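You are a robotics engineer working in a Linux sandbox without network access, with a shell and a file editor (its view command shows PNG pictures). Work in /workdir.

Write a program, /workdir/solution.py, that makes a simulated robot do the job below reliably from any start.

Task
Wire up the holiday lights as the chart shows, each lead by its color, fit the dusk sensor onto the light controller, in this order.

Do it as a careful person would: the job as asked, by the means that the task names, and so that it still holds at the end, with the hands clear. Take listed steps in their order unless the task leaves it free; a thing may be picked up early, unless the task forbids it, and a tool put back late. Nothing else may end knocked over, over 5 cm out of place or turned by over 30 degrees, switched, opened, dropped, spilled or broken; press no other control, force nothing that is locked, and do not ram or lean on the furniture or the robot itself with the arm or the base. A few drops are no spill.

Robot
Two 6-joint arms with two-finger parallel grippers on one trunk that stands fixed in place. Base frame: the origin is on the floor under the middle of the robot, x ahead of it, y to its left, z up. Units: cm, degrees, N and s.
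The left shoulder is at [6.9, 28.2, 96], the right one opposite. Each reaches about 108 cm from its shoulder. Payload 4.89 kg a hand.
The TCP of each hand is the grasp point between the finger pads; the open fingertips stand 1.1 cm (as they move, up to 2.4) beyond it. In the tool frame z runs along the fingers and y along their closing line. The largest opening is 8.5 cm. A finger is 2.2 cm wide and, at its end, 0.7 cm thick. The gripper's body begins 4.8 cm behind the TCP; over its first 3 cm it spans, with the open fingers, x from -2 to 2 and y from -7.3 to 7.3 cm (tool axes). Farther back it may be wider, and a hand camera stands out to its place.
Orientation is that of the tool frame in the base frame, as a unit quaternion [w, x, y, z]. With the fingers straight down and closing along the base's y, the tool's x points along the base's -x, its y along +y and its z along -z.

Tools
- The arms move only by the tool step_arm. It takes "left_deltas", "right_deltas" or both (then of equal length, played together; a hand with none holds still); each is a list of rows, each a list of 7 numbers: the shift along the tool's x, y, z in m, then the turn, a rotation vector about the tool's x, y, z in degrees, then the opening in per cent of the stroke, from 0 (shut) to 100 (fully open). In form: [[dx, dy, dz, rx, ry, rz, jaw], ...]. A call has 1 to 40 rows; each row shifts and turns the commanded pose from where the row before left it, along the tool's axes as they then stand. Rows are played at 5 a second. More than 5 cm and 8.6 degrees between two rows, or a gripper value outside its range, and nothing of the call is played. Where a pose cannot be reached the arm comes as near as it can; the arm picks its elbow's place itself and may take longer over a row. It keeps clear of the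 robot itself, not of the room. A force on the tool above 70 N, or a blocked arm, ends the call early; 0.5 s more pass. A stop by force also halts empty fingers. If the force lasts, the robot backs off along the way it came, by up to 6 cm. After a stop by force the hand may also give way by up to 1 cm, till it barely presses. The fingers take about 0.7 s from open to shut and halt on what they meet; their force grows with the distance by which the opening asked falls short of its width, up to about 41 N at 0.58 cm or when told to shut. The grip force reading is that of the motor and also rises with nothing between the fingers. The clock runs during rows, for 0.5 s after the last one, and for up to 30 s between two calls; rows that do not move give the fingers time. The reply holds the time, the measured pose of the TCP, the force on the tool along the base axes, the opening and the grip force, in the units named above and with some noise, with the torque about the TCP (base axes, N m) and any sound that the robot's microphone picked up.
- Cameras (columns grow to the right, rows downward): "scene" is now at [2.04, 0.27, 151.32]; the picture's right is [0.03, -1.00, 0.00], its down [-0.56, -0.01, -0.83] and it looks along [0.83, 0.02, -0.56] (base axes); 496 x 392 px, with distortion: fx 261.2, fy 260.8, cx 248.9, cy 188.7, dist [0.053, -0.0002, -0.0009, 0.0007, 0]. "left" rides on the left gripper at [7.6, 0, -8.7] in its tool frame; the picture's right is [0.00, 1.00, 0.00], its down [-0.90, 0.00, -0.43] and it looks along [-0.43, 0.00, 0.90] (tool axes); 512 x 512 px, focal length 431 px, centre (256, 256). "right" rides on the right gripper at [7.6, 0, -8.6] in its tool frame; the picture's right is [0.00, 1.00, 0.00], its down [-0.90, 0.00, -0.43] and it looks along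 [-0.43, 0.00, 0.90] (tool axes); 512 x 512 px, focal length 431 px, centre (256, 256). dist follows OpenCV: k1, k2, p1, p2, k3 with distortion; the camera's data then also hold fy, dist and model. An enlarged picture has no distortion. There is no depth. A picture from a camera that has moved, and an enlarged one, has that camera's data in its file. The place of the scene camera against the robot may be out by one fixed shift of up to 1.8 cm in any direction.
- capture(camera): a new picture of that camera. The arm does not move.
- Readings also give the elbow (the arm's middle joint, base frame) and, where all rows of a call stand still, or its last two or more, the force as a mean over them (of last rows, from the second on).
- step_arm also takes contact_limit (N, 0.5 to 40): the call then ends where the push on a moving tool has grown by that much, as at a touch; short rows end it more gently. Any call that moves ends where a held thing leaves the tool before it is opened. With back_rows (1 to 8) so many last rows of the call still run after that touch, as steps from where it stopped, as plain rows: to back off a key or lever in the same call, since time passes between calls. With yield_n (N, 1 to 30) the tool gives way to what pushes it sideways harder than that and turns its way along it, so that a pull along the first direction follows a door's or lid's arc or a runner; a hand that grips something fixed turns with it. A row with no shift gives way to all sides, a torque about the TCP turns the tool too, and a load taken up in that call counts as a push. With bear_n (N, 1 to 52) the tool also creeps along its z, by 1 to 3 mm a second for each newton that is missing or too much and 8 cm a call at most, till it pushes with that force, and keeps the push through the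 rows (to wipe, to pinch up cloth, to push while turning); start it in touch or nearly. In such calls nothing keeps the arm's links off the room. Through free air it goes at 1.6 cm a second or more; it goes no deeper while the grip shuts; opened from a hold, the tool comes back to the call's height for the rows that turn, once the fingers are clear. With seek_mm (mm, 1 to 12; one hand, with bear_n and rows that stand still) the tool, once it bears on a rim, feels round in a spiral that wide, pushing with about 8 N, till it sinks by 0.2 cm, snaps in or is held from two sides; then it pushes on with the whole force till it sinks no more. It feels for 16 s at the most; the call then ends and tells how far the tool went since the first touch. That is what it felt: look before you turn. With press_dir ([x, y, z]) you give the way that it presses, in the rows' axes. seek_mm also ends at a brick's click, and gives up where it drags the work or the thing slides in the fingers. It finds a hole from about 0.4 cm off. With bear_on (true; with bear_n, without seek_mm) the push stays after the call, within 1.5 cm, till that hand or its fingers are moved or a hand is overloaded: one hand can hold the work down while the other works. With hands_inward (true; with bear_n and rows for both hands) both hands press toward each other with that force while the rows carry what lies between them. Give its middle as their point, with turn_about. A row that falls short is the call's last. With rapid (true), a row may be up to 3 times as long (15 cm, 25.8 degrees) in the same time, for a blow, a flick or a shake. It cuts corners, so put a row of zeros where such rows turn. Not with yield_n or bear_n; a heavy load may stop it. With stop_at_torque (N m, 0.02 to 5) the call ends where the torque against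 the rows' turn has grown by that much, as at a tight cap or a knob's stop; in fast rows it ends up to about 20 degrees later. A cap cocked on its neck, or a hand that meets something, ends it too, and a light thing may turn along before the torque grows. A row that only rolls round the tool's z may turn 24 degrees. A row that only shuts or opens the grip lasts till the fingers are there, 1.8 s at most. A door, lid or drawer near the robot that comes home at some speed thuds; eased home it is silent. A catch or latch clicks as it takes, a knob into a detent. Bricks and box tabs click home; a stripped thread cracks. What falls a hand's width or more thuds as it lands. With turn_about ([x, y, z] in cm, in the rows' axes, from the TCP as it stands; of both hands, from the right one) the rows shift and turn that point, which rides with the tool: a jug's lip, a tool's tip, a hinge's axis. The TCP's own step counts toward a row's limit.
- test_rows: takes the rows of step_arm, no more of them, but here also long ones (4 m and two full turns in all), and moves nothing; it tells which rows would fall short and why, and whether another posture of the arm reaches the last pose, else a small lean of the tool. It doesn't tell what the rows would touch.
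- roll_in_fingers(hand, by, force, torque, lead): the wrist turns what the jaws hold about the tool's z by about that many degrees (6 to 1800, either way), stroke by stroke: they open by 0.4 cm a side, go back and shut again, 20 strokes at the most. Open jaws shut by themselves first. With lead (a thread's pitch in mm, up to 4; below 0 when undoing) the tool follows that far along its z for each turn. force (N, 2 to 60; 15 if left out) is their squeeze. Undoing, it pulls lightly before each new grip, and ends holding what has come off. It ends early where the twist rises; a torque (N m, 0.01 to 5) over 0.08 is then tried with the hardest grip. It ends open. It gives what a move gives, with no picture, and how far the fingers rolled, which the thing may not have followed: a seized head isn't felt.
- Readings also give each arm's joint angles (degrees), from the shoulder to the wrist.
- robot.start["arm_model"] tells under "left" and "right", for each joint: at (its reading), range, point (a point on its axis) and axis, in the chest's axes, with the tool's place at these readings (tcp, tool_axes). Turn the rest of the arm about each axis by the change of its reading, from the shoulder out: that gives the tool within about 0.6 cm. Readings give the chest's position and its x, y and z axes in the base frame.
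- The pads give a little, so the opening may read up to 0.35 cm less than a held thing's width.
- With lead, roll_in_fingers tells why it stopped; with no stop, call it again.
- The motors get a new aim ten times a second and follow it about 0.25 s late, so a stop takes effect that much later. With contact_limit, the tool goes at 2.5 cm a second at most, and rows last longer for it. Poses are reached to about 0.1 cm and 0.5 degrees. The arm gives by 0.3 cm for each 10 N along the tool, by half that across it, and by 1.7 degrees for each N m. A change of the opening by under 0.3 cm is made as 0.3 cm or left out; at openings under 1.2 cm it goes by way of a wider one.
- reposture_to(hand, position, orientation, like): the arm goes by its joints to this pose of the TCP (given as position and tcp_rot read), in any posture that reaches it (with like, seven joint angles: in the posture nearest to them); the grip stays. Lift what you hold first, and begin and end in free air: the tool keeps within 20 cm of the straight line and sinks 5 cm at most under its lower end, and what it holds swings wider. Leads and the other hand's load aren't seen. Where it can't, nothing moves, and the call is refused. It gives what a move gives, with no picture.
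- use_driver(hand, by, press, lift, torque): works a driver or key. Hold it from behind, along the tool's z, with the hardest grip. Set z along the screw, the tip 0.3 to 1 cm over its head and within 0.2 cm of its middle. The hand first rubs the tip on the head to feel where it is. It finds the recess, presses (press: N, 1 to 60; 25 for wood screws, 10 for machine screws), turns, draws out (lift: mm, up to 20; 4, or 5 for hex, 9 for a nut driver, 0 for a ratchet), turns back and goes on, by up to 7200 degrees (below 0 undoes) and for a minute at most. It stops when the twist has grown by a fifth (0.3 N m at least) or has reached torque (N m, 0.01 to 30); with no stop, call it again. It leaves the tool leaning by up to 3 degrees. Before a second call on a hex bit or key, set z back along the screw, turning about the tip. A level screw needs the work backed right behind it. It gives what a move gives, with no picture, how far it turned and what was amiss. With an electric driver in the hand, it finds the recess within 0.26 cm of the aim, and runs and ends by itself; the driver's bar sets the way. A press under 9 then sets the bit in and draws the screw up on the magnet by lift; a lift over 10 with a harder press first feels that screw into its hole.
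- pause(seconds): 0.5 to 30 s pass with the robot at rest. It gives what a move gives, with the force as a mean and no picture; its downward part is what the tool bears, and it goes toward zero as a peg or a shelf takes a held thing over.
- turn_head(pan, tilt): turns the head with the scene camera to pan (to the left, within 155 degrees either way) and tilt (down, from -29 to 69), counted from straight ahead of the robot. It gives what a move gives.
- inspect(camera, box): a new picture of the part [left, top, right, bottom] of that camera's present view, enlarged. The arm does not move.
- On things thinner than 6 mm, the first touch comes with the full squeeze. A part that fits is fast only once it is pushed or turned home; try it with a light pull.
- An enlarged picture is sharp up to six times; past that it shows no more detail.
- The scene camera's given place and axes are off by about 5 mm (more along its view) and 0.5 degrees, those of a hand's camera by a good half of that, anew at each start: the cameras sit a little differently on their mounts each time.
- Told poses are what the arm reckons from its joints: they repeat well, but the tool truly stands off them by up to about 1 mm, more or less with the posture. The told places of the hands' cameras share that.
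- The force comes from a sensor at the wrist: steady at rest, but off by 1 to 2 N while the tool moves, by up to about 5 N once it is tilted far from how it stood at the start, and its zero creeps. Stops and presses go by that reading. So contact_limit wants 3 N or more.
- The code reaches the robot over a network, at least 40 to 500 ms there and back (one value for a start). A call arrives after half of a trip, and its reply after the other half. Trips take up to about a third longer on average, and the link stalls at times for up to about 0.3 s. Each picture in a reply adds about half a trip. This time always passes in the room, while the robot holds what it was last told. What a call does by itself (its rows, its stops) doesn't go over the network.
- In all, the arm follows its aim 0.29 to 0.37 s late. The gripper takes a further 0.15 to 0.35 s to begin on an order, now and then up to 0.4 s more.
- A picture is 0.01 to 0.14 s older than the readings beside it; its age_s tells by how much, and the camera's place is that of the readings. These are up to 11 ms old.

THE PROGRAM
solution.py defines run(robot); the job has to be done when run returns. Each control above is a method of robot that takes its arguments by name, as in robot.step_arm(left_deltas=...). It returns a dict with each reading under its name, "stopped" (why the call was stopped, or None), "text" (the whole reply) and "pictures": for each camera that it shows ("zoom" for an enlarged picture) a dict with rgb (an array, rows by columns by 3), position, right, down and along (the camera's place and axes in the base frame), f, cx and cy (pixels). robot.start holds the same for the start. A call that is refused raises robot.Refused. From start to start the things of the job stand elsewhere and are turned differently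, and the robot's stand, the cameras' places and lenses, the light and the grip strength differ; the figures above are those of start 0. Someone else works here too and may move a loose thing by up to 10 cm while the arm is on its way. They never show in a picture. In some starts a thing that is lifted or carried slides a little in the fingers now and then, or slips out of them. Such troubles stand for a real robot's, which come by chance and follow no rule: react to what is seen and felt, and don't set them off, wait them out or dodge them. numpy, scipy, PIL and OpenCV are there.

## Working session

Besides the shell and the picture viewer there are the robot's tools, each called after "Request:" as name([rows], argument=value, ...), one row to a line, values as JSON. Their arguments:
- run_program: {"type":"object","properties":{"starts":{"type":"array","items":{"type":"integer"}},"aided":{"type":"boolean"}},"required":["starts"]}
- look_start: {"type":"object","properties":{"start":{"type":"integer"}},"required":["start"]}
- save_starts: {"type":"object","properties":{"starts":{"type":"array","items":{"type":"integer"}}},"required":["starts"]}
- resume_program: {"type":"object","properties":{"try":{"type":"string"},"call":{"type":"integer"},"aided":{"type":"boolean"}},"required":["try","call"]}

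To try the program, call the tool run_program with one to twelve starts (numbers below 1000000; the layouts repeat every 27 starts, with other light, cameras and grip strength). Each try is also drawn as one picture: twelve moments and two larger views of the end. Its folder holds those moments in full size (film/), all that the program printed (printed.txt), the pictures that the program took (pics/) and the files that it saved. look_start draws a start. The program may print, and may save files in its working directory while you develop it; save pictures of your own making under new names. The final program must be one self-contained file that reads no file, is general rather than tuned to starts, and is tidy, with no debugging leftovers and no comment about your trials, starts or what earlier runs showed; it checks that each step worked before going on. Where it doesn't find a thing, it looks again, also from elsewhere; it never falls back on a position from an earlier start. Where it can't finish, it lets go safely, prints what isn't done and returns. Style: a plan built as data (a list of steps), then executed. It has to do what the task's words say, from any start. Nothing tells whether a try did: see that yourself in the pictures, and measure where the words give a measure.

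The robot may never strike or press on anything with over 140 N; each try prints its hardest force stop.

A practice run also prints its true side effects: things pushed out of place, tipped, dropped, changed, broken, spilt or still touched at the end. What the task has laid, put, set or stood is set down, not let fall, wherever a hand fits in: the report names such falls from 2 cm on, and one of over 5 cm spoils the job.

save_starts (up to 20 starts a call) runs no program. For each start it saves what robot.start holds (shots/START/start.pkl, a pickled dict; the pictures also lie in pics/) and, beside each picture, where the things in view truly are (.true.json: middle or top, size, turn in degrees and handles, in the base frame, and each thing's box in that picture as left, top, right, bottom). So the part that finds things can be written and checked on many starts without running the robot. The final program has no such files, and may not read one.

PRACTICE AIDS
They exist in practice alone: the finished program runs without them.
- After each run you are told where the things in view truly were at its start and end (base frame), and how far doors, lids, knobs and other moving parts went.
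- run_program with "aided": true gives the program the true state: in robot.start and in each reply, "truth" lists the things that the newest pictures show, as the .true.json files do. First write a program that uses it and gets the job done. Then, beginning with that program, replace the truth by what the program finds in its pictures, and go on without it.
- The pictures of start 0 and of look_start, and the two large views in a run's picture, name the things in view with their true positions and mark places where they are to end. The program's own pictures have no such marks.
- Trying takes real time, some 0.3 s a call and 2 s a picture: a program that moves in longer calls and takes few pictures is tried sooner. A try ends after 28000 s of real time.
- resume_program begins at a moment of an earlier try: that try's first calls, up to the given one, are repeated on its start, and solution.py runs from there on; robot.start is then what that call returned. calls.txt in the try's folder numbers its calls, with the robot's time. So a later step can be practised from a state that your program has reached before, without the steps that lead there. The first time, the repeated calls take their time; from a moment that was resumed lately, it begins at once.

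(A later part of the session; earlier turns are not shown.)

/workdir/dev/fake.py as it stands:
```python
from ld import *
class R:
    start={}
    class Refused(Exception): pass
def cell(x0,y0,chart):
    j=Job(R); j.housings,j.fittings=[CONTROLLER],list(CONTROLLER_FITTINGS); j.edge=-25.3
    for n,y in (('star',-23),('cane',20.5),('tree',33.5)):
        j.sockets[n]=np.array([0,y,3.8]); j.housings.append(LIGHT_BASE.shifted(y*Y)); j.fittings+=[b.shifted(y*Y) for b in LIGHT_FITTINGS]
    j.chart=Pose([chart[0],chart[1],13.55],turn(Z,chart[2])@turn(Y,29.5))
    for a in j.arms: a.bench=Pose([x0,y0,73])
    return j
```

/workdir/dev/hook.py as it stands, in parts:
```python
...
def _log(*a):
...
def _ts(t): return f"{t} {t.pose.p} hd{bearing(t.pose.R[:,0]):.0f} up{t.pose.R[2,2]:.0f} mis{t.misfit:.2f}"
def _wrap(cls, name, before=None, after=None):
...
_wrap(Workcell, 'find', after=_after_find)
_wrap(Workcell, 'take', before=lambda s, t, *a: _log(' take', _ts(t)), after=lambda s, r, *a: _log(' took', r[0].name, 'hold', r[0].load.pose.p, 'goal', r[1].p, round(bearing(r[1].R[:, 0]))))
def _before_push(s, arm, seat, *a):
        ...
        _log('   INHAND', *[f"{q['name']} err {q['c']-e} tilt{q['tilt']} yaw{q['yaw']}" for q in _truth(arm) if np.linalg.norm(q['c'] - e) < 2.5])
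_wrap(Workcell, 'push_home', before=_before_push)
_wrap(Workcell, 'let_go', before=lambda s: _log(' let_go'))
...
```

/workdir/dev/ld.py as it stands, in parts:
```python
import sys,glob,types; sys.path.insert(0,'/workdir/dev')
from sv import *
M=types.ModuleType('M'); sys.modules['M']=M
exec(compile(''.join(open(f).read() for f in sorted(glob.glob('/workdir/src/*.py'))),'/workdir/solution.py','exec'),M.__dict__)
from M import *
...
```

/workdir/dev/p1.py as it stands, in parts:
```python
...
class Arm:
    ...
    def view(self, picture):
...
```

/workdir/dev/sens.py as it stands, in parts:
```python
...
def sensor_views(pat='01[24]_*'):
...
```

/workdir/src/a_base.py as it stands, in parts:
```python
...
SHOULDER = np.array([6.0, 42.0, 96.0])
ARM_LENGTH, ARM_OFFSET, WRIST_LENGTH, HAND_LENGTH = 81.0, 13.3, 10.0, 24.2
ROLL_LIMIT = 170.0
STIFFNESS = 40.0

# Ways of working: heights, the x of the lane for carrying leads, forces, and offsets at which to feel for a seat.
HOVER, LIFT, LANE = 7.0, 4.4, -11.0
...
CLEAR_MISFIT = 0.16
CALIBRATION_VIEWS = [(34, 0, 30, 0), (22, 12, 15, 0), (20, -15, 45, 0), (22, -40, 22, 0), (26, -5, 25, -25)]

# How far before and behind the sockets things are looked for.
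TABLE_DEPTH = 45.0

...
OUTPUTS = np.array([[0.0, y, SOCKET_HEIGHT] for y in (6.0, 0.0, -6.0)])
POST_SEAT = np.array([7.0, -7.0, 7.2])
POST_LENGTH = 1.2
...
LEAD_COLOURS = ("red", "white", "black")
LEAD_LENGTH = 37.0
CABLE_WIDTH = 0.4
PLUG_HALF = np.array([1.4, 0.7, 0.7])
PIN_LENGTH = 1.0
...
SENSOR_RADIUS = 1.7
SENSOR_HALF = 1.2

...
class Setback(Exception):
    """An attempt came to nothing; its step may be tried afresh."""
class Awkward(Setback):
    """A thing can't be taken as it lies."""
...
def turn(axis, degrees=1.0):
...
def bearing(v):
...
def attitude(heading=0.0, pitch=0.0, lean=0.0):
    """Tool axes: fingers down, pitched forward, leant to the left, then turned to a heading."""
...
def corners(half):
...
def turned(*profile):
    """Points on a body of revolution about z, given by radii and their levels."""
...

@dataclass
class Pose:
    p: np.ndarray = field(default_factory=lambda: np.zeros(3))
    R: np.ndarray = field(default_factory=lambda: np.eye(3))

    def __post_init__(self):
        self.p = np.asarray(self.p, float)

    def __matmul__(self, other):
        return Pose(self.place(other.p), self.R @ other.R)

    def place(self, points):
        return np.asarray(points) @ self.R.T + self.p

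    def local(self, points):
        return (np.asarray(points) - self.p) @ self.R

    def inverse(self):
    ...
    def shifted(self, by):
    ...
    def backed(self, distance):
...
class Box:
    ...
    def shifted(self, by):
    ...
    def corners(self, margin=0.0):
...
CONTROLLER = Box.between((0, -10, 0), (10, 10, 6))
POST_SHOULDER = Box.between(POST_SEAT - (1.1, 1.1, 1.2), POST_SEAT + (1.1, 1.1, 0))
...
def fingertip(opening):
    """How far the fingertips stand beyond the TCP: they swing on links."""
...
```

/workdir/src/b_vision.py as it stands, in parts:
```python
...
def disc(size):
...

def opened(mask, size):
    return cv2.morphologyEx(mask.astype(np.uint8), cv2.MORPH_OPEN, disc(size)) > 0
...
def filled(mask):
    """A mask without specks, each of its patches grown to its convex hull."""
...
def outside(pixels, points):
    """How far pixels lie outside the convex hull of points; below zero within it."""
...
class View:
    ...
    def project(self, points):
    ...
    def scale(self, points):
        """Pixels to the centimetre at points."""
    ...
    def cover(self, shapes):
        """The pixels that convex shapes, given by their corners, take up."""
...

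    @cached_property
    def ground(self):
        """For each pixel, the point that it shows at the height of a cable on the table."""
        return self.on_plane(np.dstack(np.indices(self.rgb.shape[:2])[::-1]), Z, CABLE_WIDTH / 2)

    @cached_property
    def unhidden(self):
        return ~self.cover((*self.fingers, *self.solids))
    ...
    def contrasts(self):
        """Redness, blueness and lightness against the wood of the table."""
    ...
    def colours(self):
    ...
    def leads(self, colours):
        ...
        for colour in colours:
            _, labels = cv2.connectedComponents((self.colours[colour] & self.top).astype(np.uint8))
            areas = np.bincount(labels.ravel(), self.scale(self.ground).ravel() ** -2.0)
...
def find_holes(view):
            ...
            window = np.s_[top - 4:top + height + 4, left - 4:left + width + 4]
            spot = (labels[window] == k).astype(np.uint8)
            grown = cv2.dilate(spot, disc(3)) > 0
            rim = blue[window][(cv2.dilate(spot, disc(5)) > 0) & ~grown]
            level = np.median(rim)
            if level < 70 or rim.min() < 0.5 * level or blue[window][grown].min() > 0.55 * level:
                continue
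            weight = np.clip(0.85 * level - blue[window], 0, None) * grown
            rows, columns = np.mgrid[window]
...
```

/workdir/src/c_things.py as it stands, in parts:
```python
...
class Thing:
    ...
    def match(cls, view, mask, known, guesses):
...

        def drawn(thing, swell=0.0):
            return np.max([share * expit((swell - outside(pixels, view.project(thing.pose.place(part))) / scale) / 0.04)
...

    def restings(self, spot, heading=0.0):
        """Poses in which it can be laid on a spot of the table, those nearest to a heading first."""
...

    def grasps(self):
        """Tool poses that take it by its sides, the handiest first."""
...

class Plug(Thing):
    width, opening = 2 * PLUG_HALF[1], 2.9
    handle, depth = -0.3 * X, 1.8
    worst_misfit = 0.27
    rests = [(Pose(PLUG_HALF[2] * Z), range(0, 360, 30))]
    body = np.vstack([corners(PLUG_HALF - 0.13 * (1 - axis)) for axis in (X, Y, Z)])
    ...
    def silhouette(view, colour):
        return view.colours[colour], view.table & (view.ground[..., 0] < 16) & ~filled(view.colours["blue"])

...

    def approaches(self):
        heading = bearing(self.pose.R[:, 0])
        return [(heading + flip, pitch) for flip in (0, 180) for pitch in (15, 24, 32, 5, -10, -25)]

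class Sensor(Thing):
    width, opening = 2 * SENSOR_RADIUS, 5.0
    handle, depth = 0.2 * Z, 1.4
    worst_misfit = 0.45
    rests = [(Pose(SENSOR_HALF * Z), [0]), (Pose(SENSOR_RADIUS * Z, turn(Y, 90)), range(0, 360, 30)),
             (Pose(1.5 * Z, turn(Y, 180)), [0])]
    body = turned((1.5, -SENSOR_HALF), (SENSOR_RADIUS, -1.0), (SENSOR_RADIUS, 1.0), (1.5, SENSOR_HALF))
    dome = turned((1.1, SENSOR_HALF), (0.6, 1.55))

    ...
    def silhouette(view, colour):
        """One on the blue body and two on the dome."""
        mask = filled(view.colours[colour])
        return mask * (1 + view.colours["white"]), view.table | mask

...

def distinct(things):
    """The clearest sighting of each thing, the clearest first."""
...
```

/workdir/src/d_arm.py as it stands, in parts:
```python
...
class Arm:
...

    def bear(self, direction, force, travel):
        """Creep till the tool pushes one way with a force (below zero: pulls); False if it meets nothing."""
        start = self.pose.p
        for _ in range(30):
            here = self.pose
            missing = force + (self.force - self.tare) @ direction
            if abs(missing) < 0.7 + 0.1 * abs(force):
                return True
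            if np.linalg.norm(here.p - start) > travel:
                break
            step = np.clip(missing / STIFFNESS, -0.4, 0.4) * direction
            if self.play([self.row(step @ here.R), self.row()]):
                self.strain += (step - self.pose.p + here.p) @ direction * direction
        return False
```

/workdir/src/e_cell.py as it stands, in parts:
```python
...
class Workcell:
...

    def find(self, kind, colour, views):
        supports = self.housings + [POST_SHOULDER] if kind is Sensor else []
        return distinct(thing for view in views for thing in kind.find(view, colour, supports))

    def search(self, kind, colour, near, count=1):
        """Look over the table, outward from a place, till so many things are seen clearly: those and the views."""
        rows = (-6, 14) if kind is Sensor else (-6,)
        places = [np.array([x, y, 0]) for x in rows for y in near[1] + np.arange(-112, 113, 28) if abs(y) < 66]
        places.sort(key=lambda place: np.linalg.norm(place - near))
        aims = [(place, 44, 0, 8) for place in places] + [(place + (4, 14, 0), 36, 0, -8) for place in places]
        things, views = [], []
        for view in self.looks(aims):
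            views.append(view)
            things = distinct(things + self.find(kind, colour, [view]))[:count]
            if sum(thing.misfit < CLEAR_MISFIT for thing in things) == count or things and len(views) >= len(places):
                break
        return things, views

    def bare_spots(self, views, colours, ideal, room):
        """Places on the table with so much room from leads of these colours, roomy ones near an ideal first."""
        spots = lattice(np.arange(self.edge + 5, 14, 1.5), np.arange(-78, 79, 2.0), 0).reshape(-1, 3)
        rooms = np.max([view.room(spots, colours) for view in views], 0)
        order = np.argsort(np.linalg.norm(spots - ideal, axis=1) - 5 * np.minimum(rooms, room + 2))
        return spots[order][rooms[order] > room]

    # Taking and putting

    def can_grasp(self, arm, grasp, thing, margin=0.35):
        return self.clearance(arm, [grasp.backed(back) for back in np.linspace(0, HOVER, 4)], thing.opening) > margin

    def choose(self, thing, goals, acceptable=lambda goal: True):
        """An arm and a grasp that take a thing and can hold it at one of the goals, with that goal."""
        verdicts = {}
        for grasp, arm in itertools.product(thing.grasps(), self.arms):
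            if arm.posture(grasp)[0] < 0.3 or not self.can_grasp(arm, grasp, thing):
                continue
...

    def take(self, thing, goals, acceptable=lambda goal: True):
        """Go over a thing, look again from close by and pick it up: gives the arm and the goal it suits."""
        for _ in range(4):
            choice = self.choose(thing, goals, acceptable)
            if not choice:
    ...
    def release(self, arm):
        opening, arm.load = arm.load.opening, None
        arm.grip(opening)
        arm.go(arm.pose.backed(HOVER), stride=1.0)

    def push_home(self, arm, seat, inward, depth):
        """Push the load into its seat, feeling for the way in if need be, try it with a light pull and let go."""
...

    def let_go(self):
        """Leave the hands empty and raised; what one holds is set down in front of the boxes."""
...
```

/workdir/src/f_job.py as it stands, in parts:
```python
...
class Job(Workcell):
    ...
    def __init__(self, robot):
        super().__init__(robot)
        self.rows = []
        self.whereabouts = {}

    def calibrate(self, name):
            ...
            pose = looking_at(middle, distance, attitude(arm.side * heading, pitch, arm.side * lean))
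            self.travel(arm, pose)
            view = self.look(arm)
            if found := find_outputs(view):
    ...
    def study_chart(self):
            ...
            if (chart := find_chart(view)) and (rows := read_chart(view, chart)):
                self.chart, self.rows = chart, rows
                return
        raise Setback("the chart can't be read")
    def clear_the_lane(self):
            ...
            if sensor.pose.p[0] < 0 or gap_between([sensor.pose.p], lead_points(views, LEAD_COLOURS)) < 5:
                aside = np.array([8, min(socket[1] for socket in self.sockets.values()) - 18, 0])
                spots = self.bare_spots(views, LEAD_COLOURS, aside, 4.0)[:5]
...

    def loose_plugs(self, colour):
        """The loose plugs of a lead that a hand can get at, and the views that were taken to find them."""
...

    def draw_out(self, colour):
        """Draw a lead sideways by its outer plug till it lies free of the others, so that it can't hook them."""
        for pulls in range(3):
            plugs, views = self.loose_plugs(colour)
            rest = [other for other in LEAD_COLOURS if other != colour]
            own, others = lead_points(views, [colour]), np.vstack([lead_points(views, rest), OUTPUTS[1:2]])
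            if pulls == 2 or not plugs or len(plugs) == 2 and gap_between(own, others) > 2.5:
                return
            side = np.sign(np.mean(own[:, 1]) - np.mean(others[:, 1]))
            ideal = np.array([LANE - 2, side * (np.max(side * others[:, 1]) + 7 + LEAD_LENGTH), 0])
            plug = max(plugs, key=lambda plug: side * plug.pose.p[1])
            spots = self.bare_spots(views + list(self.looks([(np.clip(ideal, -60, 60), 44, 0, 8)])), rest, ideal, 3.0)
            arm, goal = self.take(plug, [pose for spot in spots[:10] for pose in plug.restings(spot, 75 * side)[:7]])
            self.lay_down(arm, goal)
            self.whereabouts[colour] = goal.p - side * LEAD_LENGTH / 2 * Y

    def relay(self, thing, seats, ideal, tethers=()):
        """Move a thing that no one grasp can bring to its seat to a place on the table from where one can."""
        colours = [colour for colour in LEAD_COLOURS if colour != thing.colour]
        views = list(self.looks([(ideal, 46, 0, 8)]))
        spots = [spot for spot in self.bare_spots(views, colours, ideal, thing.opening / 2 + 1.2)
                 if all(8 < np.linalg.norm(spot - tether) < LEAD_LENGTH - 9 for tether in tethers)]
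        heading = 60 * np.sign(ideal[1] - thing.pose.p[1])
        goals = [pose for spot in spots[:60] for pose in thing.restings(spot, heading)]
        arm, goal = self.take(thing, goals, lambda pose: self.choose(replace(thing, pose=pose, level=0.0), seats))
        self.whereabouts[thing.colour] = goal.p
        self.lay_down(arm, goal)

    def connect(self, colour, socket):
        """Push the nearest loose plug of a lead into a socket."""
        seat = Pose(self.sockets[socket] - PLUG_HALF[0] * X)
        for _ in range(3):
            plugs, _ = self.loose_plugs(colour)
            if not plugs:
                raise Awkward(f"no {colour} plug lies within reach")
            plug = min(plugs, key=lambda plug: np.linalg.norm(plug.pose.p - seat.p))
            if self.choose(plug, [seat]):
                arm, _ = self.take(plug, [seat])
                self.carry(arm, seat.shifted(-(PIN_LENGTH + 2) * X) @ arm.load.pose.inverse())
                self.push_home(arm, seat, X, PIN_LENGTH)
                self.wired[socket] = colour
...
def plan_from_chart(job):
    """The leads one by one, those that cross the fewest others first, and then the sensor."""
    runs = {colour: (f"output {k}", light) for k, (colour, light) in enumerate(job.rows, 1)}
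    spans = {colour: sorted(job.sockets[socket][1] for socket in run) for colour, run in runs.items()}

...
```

View /workdir/pics/a.png

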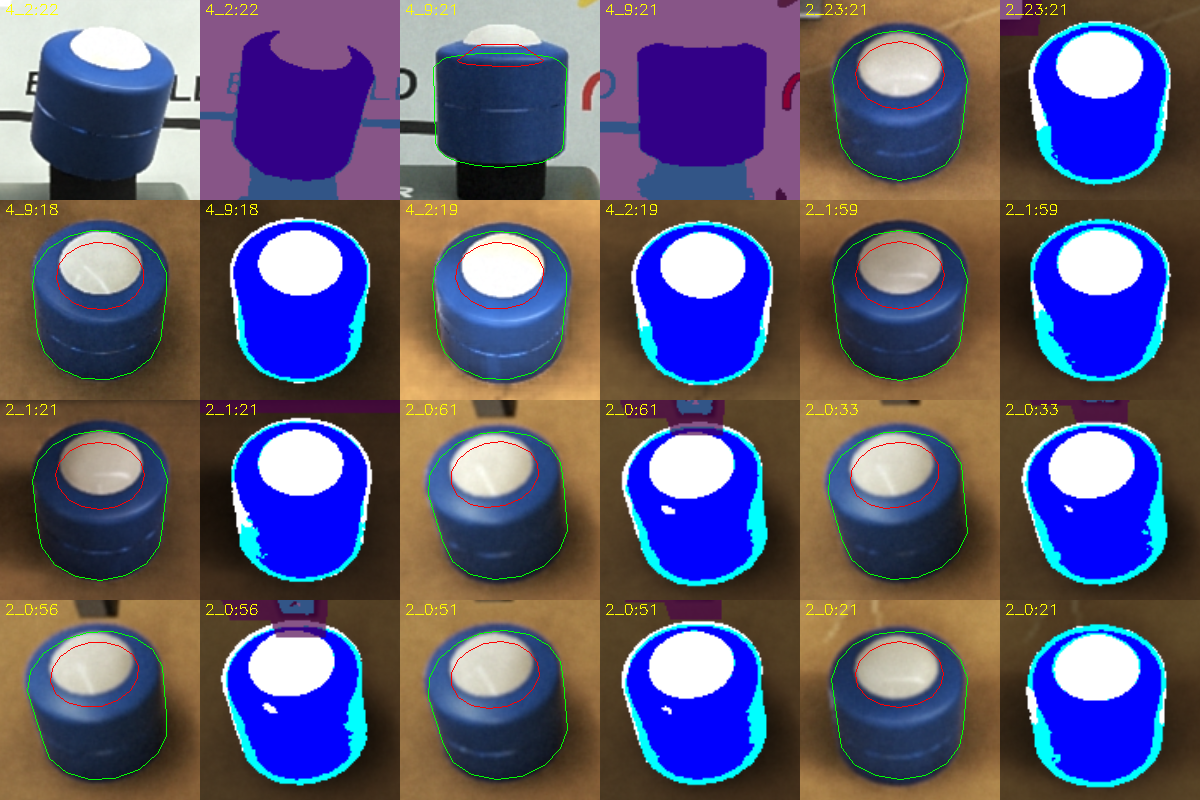

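```bash
cd /workdir && sed -i 's/^SENSOR_HALF = 1.2/SENSOR_HALF = 1.4/' src/a_base.py && python - <<'E'
import re
p='src/c_things.py'; s=open(p).read()
s=s.replace("(SENSOR_RADIUS, -1.0), (SENSOR_RADIUS, 1.0), (1.5, SENSOR_HALF))","(SENSOR_RADIUS, -1.2), (SENSOR_RADIUS, 1.15), (1.45, SENSOR_HALF))")
s=s.replace("dome = turned((1.1, SENSOR_HALF), (0.6, 1.55))","dome = turned((1.05, SENSOR_HALF), (0.85, 1.65), (0.4, 1.8))")
s=s.replace("(Pose(1.5 * Z, turn(Y, 180)), [0])","(Pose(SENSOR_HALF * Z, turn(Y, 180)), [0])")
open(p,'w').write(s)
E
cat > /tmp/t6.py <<'E'
import sys; sys.path.insert(0,'/workdir/dev')
from sens import *
for n,v,t in sensor_views():
    f=Sensor.find(v,'blue',[CONTROLLER,POST_SHOULDER])
    print(n,f'{v.scale(t["c"]):.0f}',t['c'],t['tilt'],[( (s.pose.p-t['c']).round(2),round(s.misfit,2),round(s.pose.R[2,2]),round(bearing(s.pose.R[:,2]))) for s in f])
E
python /tmp/t6.py | sed 's/np.float64//g;s/array//g' | awk '{k=$3$4$5$2; if(c[k]++<1)print}'
```

```text
2_0:14 9 [ -1.09 -47.35   1.34] 0 [(([-0.27,  0.  ,  0.06]), (0.1), 1, 0)]
2_0:19 10 [ -1.1  -47.46   1.48] 0 [(([-0.35,  0.13, -0.08]), (0.19), 1, 0)]
2_0:21 22 [ -1.1  -47.46   1.48] 0 [(([-0.09,  0.03, -0.08]), (0.08), 1, 0)]
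2_0:30 8 [  7.9  -41.96   1.48] 0 [(([-0.77, -0.02,  0.22]), (0.22), 0, -70)]
2_0:33 22 [  7.9  -41.96   1.48] 0 [(([-0.03,  0.03, -0.08]), (0.08), 1, 0)]
2_1:13 10 [-5.08 -3.23  1.37] 0 [(([ 0.05, -0.08,  0.03]), (0.13), 1, 0)]
2_1:21 23 [-5.08 -3.23  1.37] 0 [(([ 0.03, -0.05,  0.03]), (0.06), 1, 0)]
2_1:45 9 [  7.82 -40.04   1.37] 0 [(([-0.33, -0.11,  0.03]), (0.15), 1, 0)]
2_1:58 11 [  7.82 -40.04   1.37] 0 [(([0.15, 0.03, 0.03]), (0.16), 1, 0)]
2_1:59 23 [  7.82 -40.04   1.37] 0 [(([ 0.04, -0.02,  0.03]), (0.07), 1, 0)]
2_1:62 11 [-14.18  -1.03   1.67] 94 [(([-0.  , -0.05,  0.03]), (0.02), 0, -11)]
2_1:64 22 [-14.23  -1.12   1.65] 94 [(([0.21, 0.17, 0.05]), (0.05), 0, -10)]
2_1:65 11 [-14.23  -1.12   1.65] 94 [(([0.02, 0.05, 0.05]), (0.01), 0, -11)]
2_23:14 9 [ -0.89 -31.68   1.43] 0 [(([-0.38, -0.01, -0.03]), (0.16), 1, 0)]
2_23:15 19 [ -0.89 -31.68   1.43] 0 [(([-0.09, -0.01, -0.03]), (0.07), 1, 0)]
2_23:19 10 [ -0.89 -31.68   1.43] 0 [(([-0.22, -0.07, -0.03]), (0.17), 1, 0)]
2_23:21 24 [ -0.89 -31.68   1.43] 0 [(([-0.02, -0.01, -0.03]), (0.06), 1, 0)]
2_23:52 9 [  7.79 -40.09   1.43] 0 [(([-0.49,  0.04, -0.03]), (0.16), 1, 0)]
2_23:74 12 [  7.79 -40.09   1.43] 0 [(([-0.04,  0.13, -0.03]), (0.23), 1, 0)]
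2_6:15 12 [ 16.29 -11.4    1.37] 0 [(([-0.89, -0.51,  0.33]), (0.16), 0, -70)]
2_6:54 11 [ 16.29 -11.4    1.37] 0 [(([-0.07,  0.08,  0.03]), (0.37), -1, 12)]
2_6:56 11 [ 16.35 -11.42   1.36] 0 [(([-0.1 , -0.02,  0.04]), (0.1), 1, 0)]
2_6:57 10 [ 16.35 -11.42   1.36] 0 [(([-0.11,  0.08,  0.04]), (0.11), 1, 0)]
4_2:14 8 [  8.   -34.46   1.39] 0 [(([-0.24, -0.06,  0.01]), (0.12), 1, 0)]
4_2:18 11 [  8.   -34.46   1.39] 0 [(([ 0.06, -0.14,  0.01]), (0.11), 1, 0)]
4_2:19 24 [  8.   -34.46   1.39] 0 [(([-0.04, -0.11,  0.01]), (0.05), 1, 0)]
4_2:22 26 [ 6.62 -7.16  9.09] 22 []
4_2:23 22 [ 6.62 -7.16  9.09] 22 [(([ 0.02, -0.22, -0.49]), (0.13), 1, 0)]
4_9:14 8 [ 10.93 -33.59   1.41] 0 [(([-0.39,  0.08, -0.01]), (0.13), 1, 0)]
4_9:17 11 [ 10.93 -33.54   1.37] 0 [(([0.07, 0.05, 0.03]), (0.09), 1, 0)]
4_9:18 24 [ 10.93 -33.54   1.37] 0 [(([0.02, 0.02, 0.03]), (0.04), 1, 0)]
4_9:21 25 [ 7.   -6.94  8.57] 0 [(([-0.24, -0.06,  0.03]), (0.0), 1, 0)]
4_9:22 21 [ 7.   -6.94  8.57] 0 [(([ 0.01, -0.06,  0.03]), (0.03), 1, 0)]
```

```bash
cd /workdir && python - <<'E'
p='src/c_things.py'; s=open(p).read()
s=s.replace('''        mask = filled(view.colours[colour])
        return mask * (1 + view.colours["white"]), view.table | mask''','''        core = filled(view.colours[colour])
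        mask = filled(grown(core, 5) & (view.contrasts[1] > 0.4) | core)
        return 1 * mask + (core & view.colours["white"]), view.table | core''')
s=s.replace('~filled(view.colours["blue"])','~view.sensor')
open(p,'w').write(s)
p='src/b_vision.py'; s=open(p).read()
s=s.replace('''def opened(mask, size):''','''def grown(mask, size):
    return cv2.dilate(mask.astype(np.uint8), disc(size)) > 0


def opened(mask, size):''')
s=s.replace('''    @cached_property
    def top(self):''','''    @cached_property
    def sensor(self):
        """The pixels of the sensor, whose dome and dark rim might pass for leads."""
        return grown(filled(self.colours["blue"]), 13)

    @cached_property
    def top(self):''')
s=s.replace("(self.colours[colour] & self.top)","(self.colours[colour] & self.top & ~self.sensor)")
s=s.replace('''            spot = (labels[window] == k).astype(np.uint8)
            grown = cv2.dilate(spot, disc(3)) > 0
            rim = blue[window][(cv2.dilate(spot, disc(5)) > 0) & ~grown]''','''            spot, wider = (grown(labels[window] == k, size) for size in (3, 5))
            rim = blue[window][wider & ~spot]''')
s=s.replace("blue[window][grown].min()","blue[window][spot].min()").replace("0, None) * grown","0, None) * spot")
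open(p,'w').write(s)
E
python /tmp/t6.py | sed 's/np.float64//g;s/array//g' | awk '{k=$3$4$5$2; if(c[k]++<1)print}' | cut -d' ' -f1,2,6- ; python dev/show.py 4 300 012_6:15,15m,54,54m
```

```text
2_0:14 9   1.34] 0 [(([-0.24, -0.01,  0.06]), (0.05), 1, 0)]
2_0:19 10 -47.46   1.48] 0 [(([-0.33,  0.07, -0.08]), (0.13), 1, 0)]
2_0:21 22 -47.46   1.48] 0 [(([-0.1 ,  0.04, -0.08]), (0.03), 1, 0)]
2_0:30 8  -41.96   1.48] 0 [(([-0.5 , -0.02, -0.08]), (0.15), 1, 0)]
2_0:33 22  -41.96   1.48] 0 [(([-0.02,  0.05, -0.08]), (0.04), 1, 0)]
2_1:13 10 1.37] 0 [(([ 0.04, -0.08,  0.03]), (0.04), 1, 0)]
2_1:21 23 1.37] 0 [(([ 0.02, -0.05,  0.03]), (0.03), 1, 0)]
2_1:45 9 -40.04   1.37] 0 [(([-0.23, -0.09,  0.03]), (0.11), 1, 0)]
2_1:58 11 -40.04   1.37] 0 [(([0.1 , 0.02, 0.03]), (0.07), 1, 0)]
2_1:59 23 -40.04   1.37] 0 [(([ 0.03, -0.02,  0.03]), (0.04), 1, 0)]
2_1:62 11   1.67] 94 [(([-0.01, -0.03,  0.03]), (0.02), 0, -10)]
2_1:64 22   1.65] 94 [(([0.18, 0.15, 0.05]), (0.04), 0, -10)]
2_1:65 11   1.65] 94 [(([0.03, 0.06, 0.05]), (0.01), 0, -11)]
2_23:14 9   1.43] 0 [(([-0.31, -0.04, -0.03]), (0.11), 1, 0)]
2_23:15 19   1.43] 0 [(([-0.08, -0.  , -0.03]), (0.04), 1, 0)]
2_23:19 10   1.43] 0 [(([-0.17, -0.08, -0.03]), (0.1), 1, 0)]
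2_23:21 24   1.43] 0 [(([-0.01, -0.01, -0.03]), (0.03), 1, 0)]
2_23:52 9 -40.09   1.43] 0 [(([-0.4 ,  0.02, -0.03]), (0.12), 1, 0)]
2_23:74 12 -40.09   1.43] 0 [(([-0.04,  0.13, -0.03]), (0.19), 1, 0)]
2_6:15 12    1.37] 0 [(([-0.83, -0.49,  0.33]), (0.15), 0, -67)]
2_6:54 11    1.37] 0 [(([ 0.44, -0.16,  0.33]), (0.34), 0, 5)]
2_6:56 11   1.36] 0 [(([-0.1 ,  0.  ,  0.04]), (0.04), 1, 0)]
2_6:57 10   1.36] 0 [(([-0.09,  0.08,  0.04]), (0.05), 1, 0)]
4_2:14 8   -34.46   1.39] 0 [(([-0.19, -0.06,  0.01]), (0.07), 1, 0)]
4_2:18 11   -34.46   1.39] 0 [(([ 0.03, -0.14,  0.01]), (0.03), 1, 0)]
4_2:19 24   -34.46   1.39] 0 [(([-0.03, -0.1 ,  0.01]), (0.03), 1, 0)]
4_2:22 26  9.09] 22 []
4_2:23 22  9.09] 22 [(([ 0.04, -0.21, -0.49]), (0.14), 1, 0)]
4_9:14 8   1.41] 0 [(([-0.33,  0.08, -0.01]), (0.08), 1, 0)]
4_9:17 11   1.37] 0 [(([0.05, 0.04, 0.03]), (0.02), 1, 0)]
4_9:18 24   1.37] 0 [(([0.02, 0.02, 0.03]), (0.03), 1, 0)]
4_9:21 25  -6.94  8.57] 0 [(([-0.24, -0.06,  0.03]), (0.0), 1, 0)]
4_9:22 21  -6.94  8.57] 0 [(([ 0.01, -0.06,  0.03]), (0.03), 1, 0)]
```

View /workdir/pics/a.png

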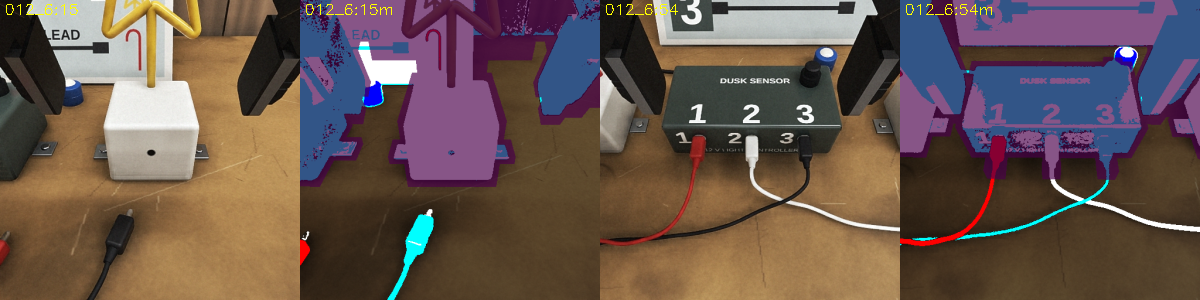

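```bash
cd /workdir && cat > dev/ed.py <<'E'
def sub(p, a, b):
    p='/workdir/src/'+p; s=open(p).read(); assert s.count(a)==1,(p,s.count(a),a[:60]); open(p,'w').write(s.replace(a,b))
def between(p, a, z, b):
    p='/workdir/src/'+p; s=open(p).read(); assert s.count(a)==1,(p,s.count(a),a); i=s.index(a); j=s.index(z,i+1) if z else len(s); open(p,'w').write(s[:i]+b+s[j:])
A,B,C,D,E,F='a_base.py b_vision.py c_things.py d_arm.py e_cell.py f_job.py'.split()
E
cd dev && python - <<'EOF'
from ed import *
between(A,"# Ways of working","CALIBRATION_VIEWS",'''# Ways of working: heights, the x of the lane for carrying leads, and forces.
HOVER, LIFT, LANE = 7.0, 4.4, -11.0
TOUCH, CARRY_GUARD, TEST_PULL, FIRM_PUSH = 4.0, 7.0, 2.0, 52.0
''')
sub(A,"# How far before and behind the sockets things are looked for.\nTABLE_DEPTH = 45.0","# How far before and behind the sockets things are looked for, and how far to the sides they are put.\nTABLE_DEPTH, WORK_WIDTH = 45.0, 66.0")
sub(A,"LEAD_LENGTH = 37.0","LEAD_LENGTH = 40.0")
sub(A,"= 81.0, 13.3","= 81.5, 13.3")

between(C,"        def drawn(thing, swell","    def restings",'''        def cover(thing, part, swell):
            return expit((swell - outside(pixels, view.project(thing.pose.place(part))) / scale) / 0.04)

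        def differences(thing, swell):
            drawing = np.zeros(len(pixels))
            for value, part in thing.parts(view):
                drawing += (value - drawing) * cover(thing, part, swell)
            return weight * (drawing - seen)

        def errors(v, thing):
            return np.append(differences(moved(thing, v), v[3]), [v[2], 20 * v[3]])

        guesses = sorted(guesses, key=lambda guess: np.square(differences(guess, 0)).sum())[:4]
        fits = [least_squares(errors, np.zeros(4), args=(guess,), ftol=1e-3, max_nfev=25) for guess in guesses]
        fit, guess = min(zip(fits, guesses), key=lambda pair: pair[0].cost)
        best = moved(guess, fit.x)
        area, near = (np.max([cover(best, part, swell) for _, part in best.parts(view)], 0) for swell in (0, 0.45))
        return replace(best, misfit=(near @ fit.fun[:-2] ** 2 + 0.5 * (1 - weight) @ area) / (area.sum() + 1))

''')
between(C,"    def grasps(self):","class Plug",'''    def grasps(self, firm):
        """Tool poses that take it by its sides, the handiest first; if asked, only those firm enough to push with."""
        tips = corners([1.1, self.width / 2, 0]) + fingertip(self.width) * Z
        for offset, heading, pitch in self.approaches() + ([] if firm else self.makeshifts()):
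            grasp = Pose(self.pose.p + offset, attitude(heading, pitch)).backed(self.depth)
            lacking = self.level + 0.1 - grasp.place(tips)[:, 2].min()
            yield grasp.backed(max(lacking, 0) / -grasp.R[2, 2])


''')
sub(C,'''    width, opening = 2 * PLUG_HALF[1], 2.9
    handle, depth = -0.3 * X, 1.8
    worst_misfit = 0.27
''','''    width, opening, depth = 2 * PLUG_HALF[1], 2.9, 1.8
    clear_misfit, worst_misfit = 0.13, 0.3
    fit = Fit(X, PIN_LENGTH, probe=20.0, entry=0.33,
              offsets=[(0, 0.06), (0, 0.3), (0, -0.18), (0, 0.55), (0.25, 0.1), (-0.25, 0.1), (0, 0.8), (0, -0.42)])
''')
between(C,"    def approaches(self):\n        heading = bearing","class Sensor",'''    def ways(self, places, pitches):
        axis = self.pose.R[:, 0]
        return [(place * axis, bearing(axis) + flip, pitch) for place in places for flip in (0, 180) for pitch in pitches]

    def approaches(self):
        return self.ways([-0.3], (15, 24, 32, 5, -10, -25))

    def makeshifts(self):
        return self.ways([-1.2, 1.2], (15, 0, 30, -15, -30, 40, -40))


''')
sub(C,'''    width, opening = 2 * SENSOR_RADIUS, 5.0
    handle, depth = 0.2 * Z, 1.4
    worst_misfit = 0.45
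''','''    width, opening, depth = 2 * SENSOR_RADIUS, 4.6, 1.3
    clear_misfit, worst_misfit = 0.06, 0.5
    fit = Fit(-Z, POST_LENGTH, probe=7.0, entry=0.6, offsets=[(0, 0), (0, 0.35), (0, -0.35), (0.35, 0), (-0.35, 0)])
''')
between(C,'''        core = filled(view.colours[colour])''',"def distinct",'''        core = filled(view.colours[colour])
        body = filled(grown(core, 5) & (view.contrasts[1] > 0.4) | core)
        dome = opened(view.colours["white"], 5) & grown(core, 21)
        return np.maximum(body, 2 * dome), view.table | core

    def parts(self, view):
        """What is drawn of it, from the back to the front."""
        parts = [(1.0, self.body), (2.0, self.dome)]
        return parts if self.pose.local(view.pose.p)[2] > SENSOR_HALF else parts[::-1]

    def ways(self, rises, pitches):
        axis = self.pose.R[:, 2]
        if abs(axis[2]) < 0.5:
            return [(0 * Z, heading, pitch) for pitch in pitches for heading in (bearing(axis), bearing(-axis))]
        ways = sorted(itertools.product(range(-175, 181, 5), pitches), key=lambda way: abs(way[0]) / 6 + abs(way[1] - 15))
        return [(rise * Z, *way) for rise in rises for way in ways]

    def approaches(self):
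        return self.ways([0.2], (15, 25, 5, 33, -15, -25))

    def makeshifts(self):
        return self.ways([0.7, 1.3], [sign * pitch for pitch in (12, 20, 28, 34, 38, 42, 46) for sign in (1, -1)])


''')
sub(C,'''@dataclass
class Thing:''','''@dataclass
class Fit:
    """How a part goes home.

    Pushed inward with the probe's force, it goes deeper than the entry only where it has found its way in.
    The offsets, along the closing line and across it, are where it feels for that.
    """
    inward: np.ndarray
    length: float
    probe: float
    entry: float
    offsets: list


@dataclass
class Thing:''')

between(D,"    def bear(self",None,'''    def bear(self, direction, force, travel):
        """Creep one way till the tool pushes with a force or something is heard; False if it meets nothing."""
        start, heard = self.pose.p, self.link.heard
        for _ in range(30):
            here = self.pose
            missing = force + (self.force - self.tare) @ direction
            if missing <= 0 or self.link.heard != heard:
                return True
            if np.linalg.norm(here.p - start) > travel:
                break
            step = np.clip(missing / STIFFNESS, 0.05, 0.3) * direction
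            if not self.play([self.row(step @ here.R), self.row()]):
                return True
            self.strain += (step - self.pose.p + here.p) @ direction * direction
        return False


''')

between(E,"    def find(self, kind","    def bare_spots",'''    def find(self, kind, colour, views):
        supports = self.housings + [POST_SHOULDER] if kind is Sensor else []
        return distinct(thing for view in views for thing in kind.find(view, colour, supports))

    def look_closer(self, thing):
        """The clearest sighting of a doubtful thing from close by, as a list; empty if it isn't there."""
        sightings = []
        aims = [(thing.pose.p, distance, heading, pitch)
                for distance in (26, 40) for heading, pitch in ((0, -12), (40, 5), (-40, 5))]
        for view in itertools.islice(self.looks(aims), 2):
            sightings = distinct(sightings + [seen for seen in self.find(type(thing), thing.colour, [view])
                                              if np.linalg.norm(seen.pose.p - thing.pose.p) < 2.5])
            if sightings and sightings[0].misfit < thing.clear_misfit:
                break
        return sightings[:1]

    def search(self, kind, colour, near, count=1):
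        """Look over the table, outward from a place, till so many things are found: those and the views."""
        rows = (-6, 14) if kind is Sensor else (-6,)
        places = [np.array([x, y, 0]) for x in rows for y in near[1] + np.arange(-112, 113, 28) if abs(y) < WORK_WIDTH]
        places.sort(key=lambda place: np.linalg.norm(place - near))
        aims = [(place, 44, 0, 8) for place in places] + [(place + (4, 14, 0), 36, 0, -8) for place in places]
        things, views = [], []
        for view in self.looks(aims):
            views.append(view)
            for seen in self.find(kind, colour, [view]):
                if len(things) < count and len(distinct(things + [seen])) > len(things):
                    things = distinct(things + ([seen] if seen.misfit < kind.clear_misfit else self.look_closer(seen)))
            if len(things) == count:
                break
        return things, views

''')
sub(E,"np.arange(-78, 79, 2.0)","np.arange(-WORK_WIDTH, WORK_WIDTH + 1, 2.0)")
between(E,"    def choose(self","            if arm.posture(grasp)[0] < 0.3",'''    def choose(self, thing, goals, firm=False, acceptable=lambda goal: True):
        """An arm and a grasp that take a thing and can hold it at one of the goals, with that goal."""
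        verdicts = {}
        for grasp, arm in itertools.product(thing.grasps(firm), self.arms):
''')
sub(E,"def take(self, thing, goals, acceptable=lambda goal: True):","def take(self, thing, goals, **demands):")
sub(E,"self.choose(thing, goals, acceptable)","self.choose(thing, goals, **demands)")
between(E,"    def push_home","    def let_go",'''    def entries(self, arm, seat):
        """Bring the load before its seat and feel for the way in; yields whenever the load has gone in some way."""
        fit = arm.load.fit
        tool = seat @ arm.load.pose.inverse()
        sideways = tool.R[:, 1] * np.sign(tool.R[1, 1])
        self.carry(arm, tool.shifted(-(fit.length + 2) * fit.inward))
        for a, b in fit.offsets:
            mouth = tool.shifted(a * sideways + b * np.cross(fit.inward, sideways) - fit.length * fit.inward)
            arm.go(mouth.shifted(-0.8 * fit.inward), stride=0.3, guard=CARRY_GUARD)
            arm.tare, self.link.heard = arm.force, ""
            arm.go(*(mouth.shifted(depth * fit.inward) for depth in (-0.4, fit.length + 1)), stride=0.12, guard=fit.probe)
            if "snap" in self.link.heard or (arm.pose.p - mouth.p) @ fit.inward > fit.entry:
                yield
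            arm.go(mouth.shifted(-0.8 * fit.inward), stride=0.3)

    def push_home(self, arm):
        """Push the load on till it snaps in; True if it then stands a light pull."""
        inward = arm.load.fit.inward
        if "snap" not in self.link.heard:
            arm.bear(inward, FIRM_PUSH, 0.9)
        if "snap" not in self.link.heard:
            return False
        return arm.bear(-inward, TEST_PULL, 0.5) and "pop" not in self.link.heard

    def press_down(self, arm, top):
        """Press on a point with the shut fingertips; True if something snaps in."""
        axes = next((axes for axes in (attitude(0, pitch) for pitch in range(0, 36, 5))
                     if self.clearance(arm, [Pose(top, axes).backed(back) for back in (1.5, 5)], 0) > 0.3), arm.pose.R)
        touch = Pose(top, axes).backed(fingertip(0))
        self.travel(arm, touch.shifted(2.5 * Z), 0)
        arm.tare, self.link.heard = arm.force, ""
        if not arm.go(touch.shifted(-0.6 * Z), stride=0.15, guard=TOUCH):
            arm.bear(-Z, FIRM_PUSH, 1.0)
        arm.go(touch.shifted(2.5 * Z), stride=0.4)
        return "snap" in self.link.heard

''')
sub(E,'''        opening, arm.load = arm.load.opening, None
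        arm.grip(opening)''','''        if arm.strain.any():
            arm.go(arm.pose, stride=0.3)
        opening, arm.load = arm.load.opening, None
        arm.grip(opening)''')

sub(F,'''            self.travel(arm, pose)
            view = self.look(arm)''','''            if arm.posture(pose)[0] < 1:
                continue
            self.travel(arm, pose)
            view = self.look(arm)''')
between(F,"    def draw_out","# -----",'''    def draw_out(self, colour):
        """Draw a lead sideways by its outer plug till it lies free of the others, so that it can't hook them."""
        rest = [other for other in LEAD_COLOURS if other != colour]
        for _ in range(2):
            plugs, views = self.loose_plugs(colour)
            own, others = lead_points(views, [colour]), np.vstack([lead_points(views, rest), OUTPUTS[1:2]])
            if not plugs or not len(own) or len(plugs) == 2 and gap_between(own, others) > 2.5:
                return
            middle = (own[:, 1].min() + own[:, 1].max()) / 2
            side = np.sign(middle - np.mean(others[:, 1]))
            ideal = np.array([LANE - 2, side * min(np.max(side * others[:, 1]) + 6 + LEAD_LENGTH, WORK_WIDTH), 0])
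            if side * (ideal[1] - middle) < LEAD_LENGTH / 2 + 3:
                return
            plug = max(plugs, key=lambda plug: side * plug.pose.p[1])
            spots = self.bare_spots(views + list(self.looks([(np.clip(ideal, -58, 58), 44, 0, 8)])), rest, ideal, 3.0)
            arm, goal = self.take(plug, [pose for spot in spots[:10] for pose in plug.restings(spot, 75 * side)[:7]])
            self.lay_down(arm, goal)
            self.whereabouts[colour] = goal.p - side * LEAD_LENGTH / 2 * Y

    def relay(self, thing, seats, ideal, tethers=()):
        """Move a thing that no one grasp can bring to its seat to a place on the table from where one can."""
        colours = [colour for colour in LEAD_COLOURS if colour != thing.colour]
        views = list(self.looks([(ideal, 46, 0, 8)]))
        spots = [spot for spot in self.bare_spots(views, colours, ideal, thing.opening / 2 + 1.2)
                 if all(8 < np.linalg.norm(spot - tether) < LEAD_LENGTH - 10 for tether in tethers)]
        heading = 60 * np.sign(ideal[1] - thing.pose.p[1])

        def leads_on(pose):
            return self.choose(replace(thing, pose=pose, level=0.0), seats, firm=thing.pose.R[2, 2] > -0.5)

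        arm, goal = self.take(thing, [pose for spot in spots[:60] for pose in thing.restings(spot, heading)],
                              acceptable=leads_on)
        self.whereabouts[thing.colour] = goal.p
        self.lay_down(arm, goal)

    def connect(self, colour, socket):
        """Push the nearest loose plug of a lead into a socket."""
        seat = Pose(self.sockets[socket] - PLUG_HALF[0] * X)
        for _ in range(3):
            plugs, _ = self.loose_plugs(colour)
            if not plugs:
                raise Awkward(f"no {colour} plug lies within reach")
            plug = min(plugs, key=lambda plug: np.linalg.norm(plug.pose.p - seat.p))
            if self.choose(plug, [seat], firm=True):
                break
            between_arms = self.arms[0].bench.local(np.zeros(3))[1]
            ideal = np.array([LANE - 4, np.clip(seat.p[1], between_arms - 10, between_arms + 10), 0])
            self.relay(plug, [seat], ideal, [self.sockets[other] for other in self.wired if self.wired[other] == colour])
        else:
            raise Setback(f"no arm brings the {colour} plug to {socket}")
        arm, _ = self.take(plug, [seat], firm=True)
        if not any(self.push_home(arm) for _ in self.entries(arm, seat)):
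            raise Setback(f"the {colour} plug did not go home")
        self.wired[socket] = colour
        self.release(arm)

    def check_wiring(self):
        """Look at every socket, and connect again what has come out."""
        for socket, colour in sorted(self.wired.items(), key=lambda item: -self.sockets[item[0]][1]):
            views = self.looks((self.sockets[socket] - 2 * X, 28, heading, 5) for heading in (0, 25))
            if not any(is_plugged(view, self.sockets[socket], colour) for view in views):
                del self.wired[socket]
                self.whereabouts[colour] = self.sockets[socket]
        for colour, run in self.runs.items():
            for socket in run:
                if socket not in self.wired:
                    self.connect(colour, socket)

    def fit_sensor(self):
        """Press the sensor onto its post, and look that it sits there."""
        seats = [Pose(POST_SEAT + SENSOR_HALF * Z, turn(Z, spin)) for spin in sorted(range(-165, 181, 15), key=abs)]
        for _ in range(4):
            sensors, _ = self.search(Sensor, "blue", self.whereabouts.get("blue", POST_SEAT - 20 * Y))
            if not sensors:
                raise Setback("the sensor is not seen")
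            self.whereabouts["blue"] = sensors[0].pose.p
            if sensors[0].level < POST_SEAT[2] and self.choose(sensors[0], seats, firm=True):
                break
            self.relay(sensors[0], seats, self.sensor_place - 10 * X)
        else:
            raise Setback("no arm brings the sensor to its post")
        arm, seat = self.take(sensors[0], seats, firm=True)
        if not any(True for _ in self.entries(arm, seat)):
            raise Setback("the sensor did not go onto its post")
        self.whereabouts["blue"] = seat.p
        fast = self.push_home(arm)
        self.release(arm)
        if not (fast or self.press_down(arm, seat.p + SENSOR_HALF * Z)):
            raise Setback("the sensor did not snap on")
        if not any(np.linalg.norm(seen.pose.p - seat.p) < 0.8 for seen in self.look_closer(Sensor("blue", seat))):
            raise Setback("the sensor is not on its post")


''')
sub(F,'''        self.rows = []
        self.whereabouts = {}
''','''        self.runs = {}  # for each lead's colour, the two sockets that the chart gives it
        self.whereabouts = {}

    @property
    def sensor_place(self):
        """A place beyond the last light, where no lead has to go."""
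        return np.array([8, min(socket[1] for socket in self.sockets.values()) - 18, 0])
''')
sub(F,'''                self.chart, self.rows = chart, rows
''','''                self.chart = chart
                self.runs = {colour: (f"output {k}", light) for k, (colour, light) in enumerate(rows, 1)}
''')
between(F,"                aside = np.array","    def loose_plugs",'''                spots = self.bare_spots(views, LEAD_COLOURS, self.sensor_place, 4.0)[:5]
                self.lay_down(*self.take(sensor, [pose for spot in spots for pose in sensor.restings(spot)]))
                self.whereabouts["blue"] = self.sensor_place

''')
sub(F,'''    runs = {colour: (f"output {k}", light) for k, (colour, light) in enumerate(job.rows, 1)}
''','''    runs = job.runs
''')
s=open('hook.py').read()
s=s.replace("_wrap(Workcell, 'push_home', before=_before_push)","""def _after_carry(s, r, arm, tool):
    if tool.p[2] > 8 or abs(tool.place(arm.load.pose.p)[2] - 3.8) < 0.05: _before_push(s, arm, tool @ arm.load.pose)
_wrap(Workcell, 'carry', after=_after_carry)
_wrap(Workcell, 'push_home', after=lambda s, r, arm: _log(' push_home', r, s.link.heard, (arm.force - arm.tare).round(1)))
_wrap(Workcell, 'press_down', after=lambda s, r, *a: _log(' press_down', r))""")
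s=s.replace("before=lambda s, t, *a: _log(' take', _ts(t)), after=lambda s, r, *a:","before=lambda s, t, *a, **k: _log(' take', _ts(t)), after=lambda s, r, *a, **k:")
s+='''
_print = print
def print(*a):
    if str(a[0]).startswith(('Done', 'Not done')): _print(str(a[0])[:80])
    else: _log('PRINT', *a)
'''
open('hook.py','w').write(s)
EOF
cd .. && ./mk.sh && cat > /tmp/t4.py <<'E'
import sys,time; sys.path.insert(0,'/workdir/dev')
from fake import *
seats = [Pose(POST_SEAT + SENSOR_HALF * Z, turn(Z, spin)) for spin in sorted(range(-165, 181, 15), key=abs)]
def d(c): return c and (c[0].name,c[1].p,round(bearing(-c[1].R[:,0])),round(np.degrees(np.arccos(-c[1].R[2,2]))),round(c[0].posture(c[1])[0],1),round(j.clearance(c[0],[c[1]],4.6),2))
for name,x0,y0,ch,p in (('6',88,5,(28.5,-5.3,-2),(16.35,-11.4)),('13',83,0,(31.9,-7.1,11),(14,-2)),('18',83,-20,(27.7,-2.7,-2),(13.4,-17)),('11',83,0,(29,-1.9,12),(26.2,-41.5)),('5',83,0,(29,-1.9,0),(12.1,-12.1))):
    j=cell(x0,y0,ch); t=Sensor('blue',Pose([*p,1.4])); t0=time.time()
    print(name,d(j.choose(t,seats,firm=True)),d(j.choose(t,t.restings(np.array([-2,-41,0])))),round(time.time()-t0,1))
for hd in range(-170,181,40):
    t=Sensor('blue',Pose([-14,-1,1.7],turn(Z,hd)@turn(Y,90)));print(hd,d(j.choose(t,t.restings(np.array([-2,-41,0]))[:12])),bool(j.choose(t,t.restings(np.array([-2,-41,0])))))
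E
python /tmp/t4.py | sed 's/np.float64//g;s/array//g'
```

```text
1383 solution.py
6 None None 0.5
13 None ('right', ([13.56, -2.  ,  3.32]), 0, 20, (0.4), (0.57)) 0.4
18 None ('right', ([ 13.21, -16.3 ,   3.18]), 105, 34, (3.7), (0.91)) 1.0
11 ('right', ([ 25.49, -41.5 ,   2.69]), 0, 33, (1.4), (0.84)) ('right', ([ 25.49, -41.5 ,   2.69]), 0, 33, (1.4), (0.84)) 0.1
5 ('right', ([ 11.88, -11.84,   2.86]), -50, 15, (0.6), (0.38)) ('right', ([ 11.88, -11.84,   2.86]), -50, 15, (0.6), (0.38)) 0.1
-170 ('right', ([-14.86,  -1.15,   2.67]), 10, 42, (30.0), (0.89)) True
-130 ('right', ([-14.56,  -1.67,   2.67]), 50, 42, (31.3), (0.89)) True
-90 ('right', ([-14.  ,  -1.87,   2.67]), 90, 42, (25.2), (0.89)) True
-50 ('right', ([-13.44,  -1.67,   2.67]), 130, 42, (12.7), (0.89)) True
-10 None True
30 None True
70 None True
110 ('right', ([-14.3 ,  -0.18,   2.67]), -70, 42, (11.6), (0.89)) True
150 ('right', ([-14.75,  -0.57,   2.67]), -30, 42, (22.7), (0.89)) True
```

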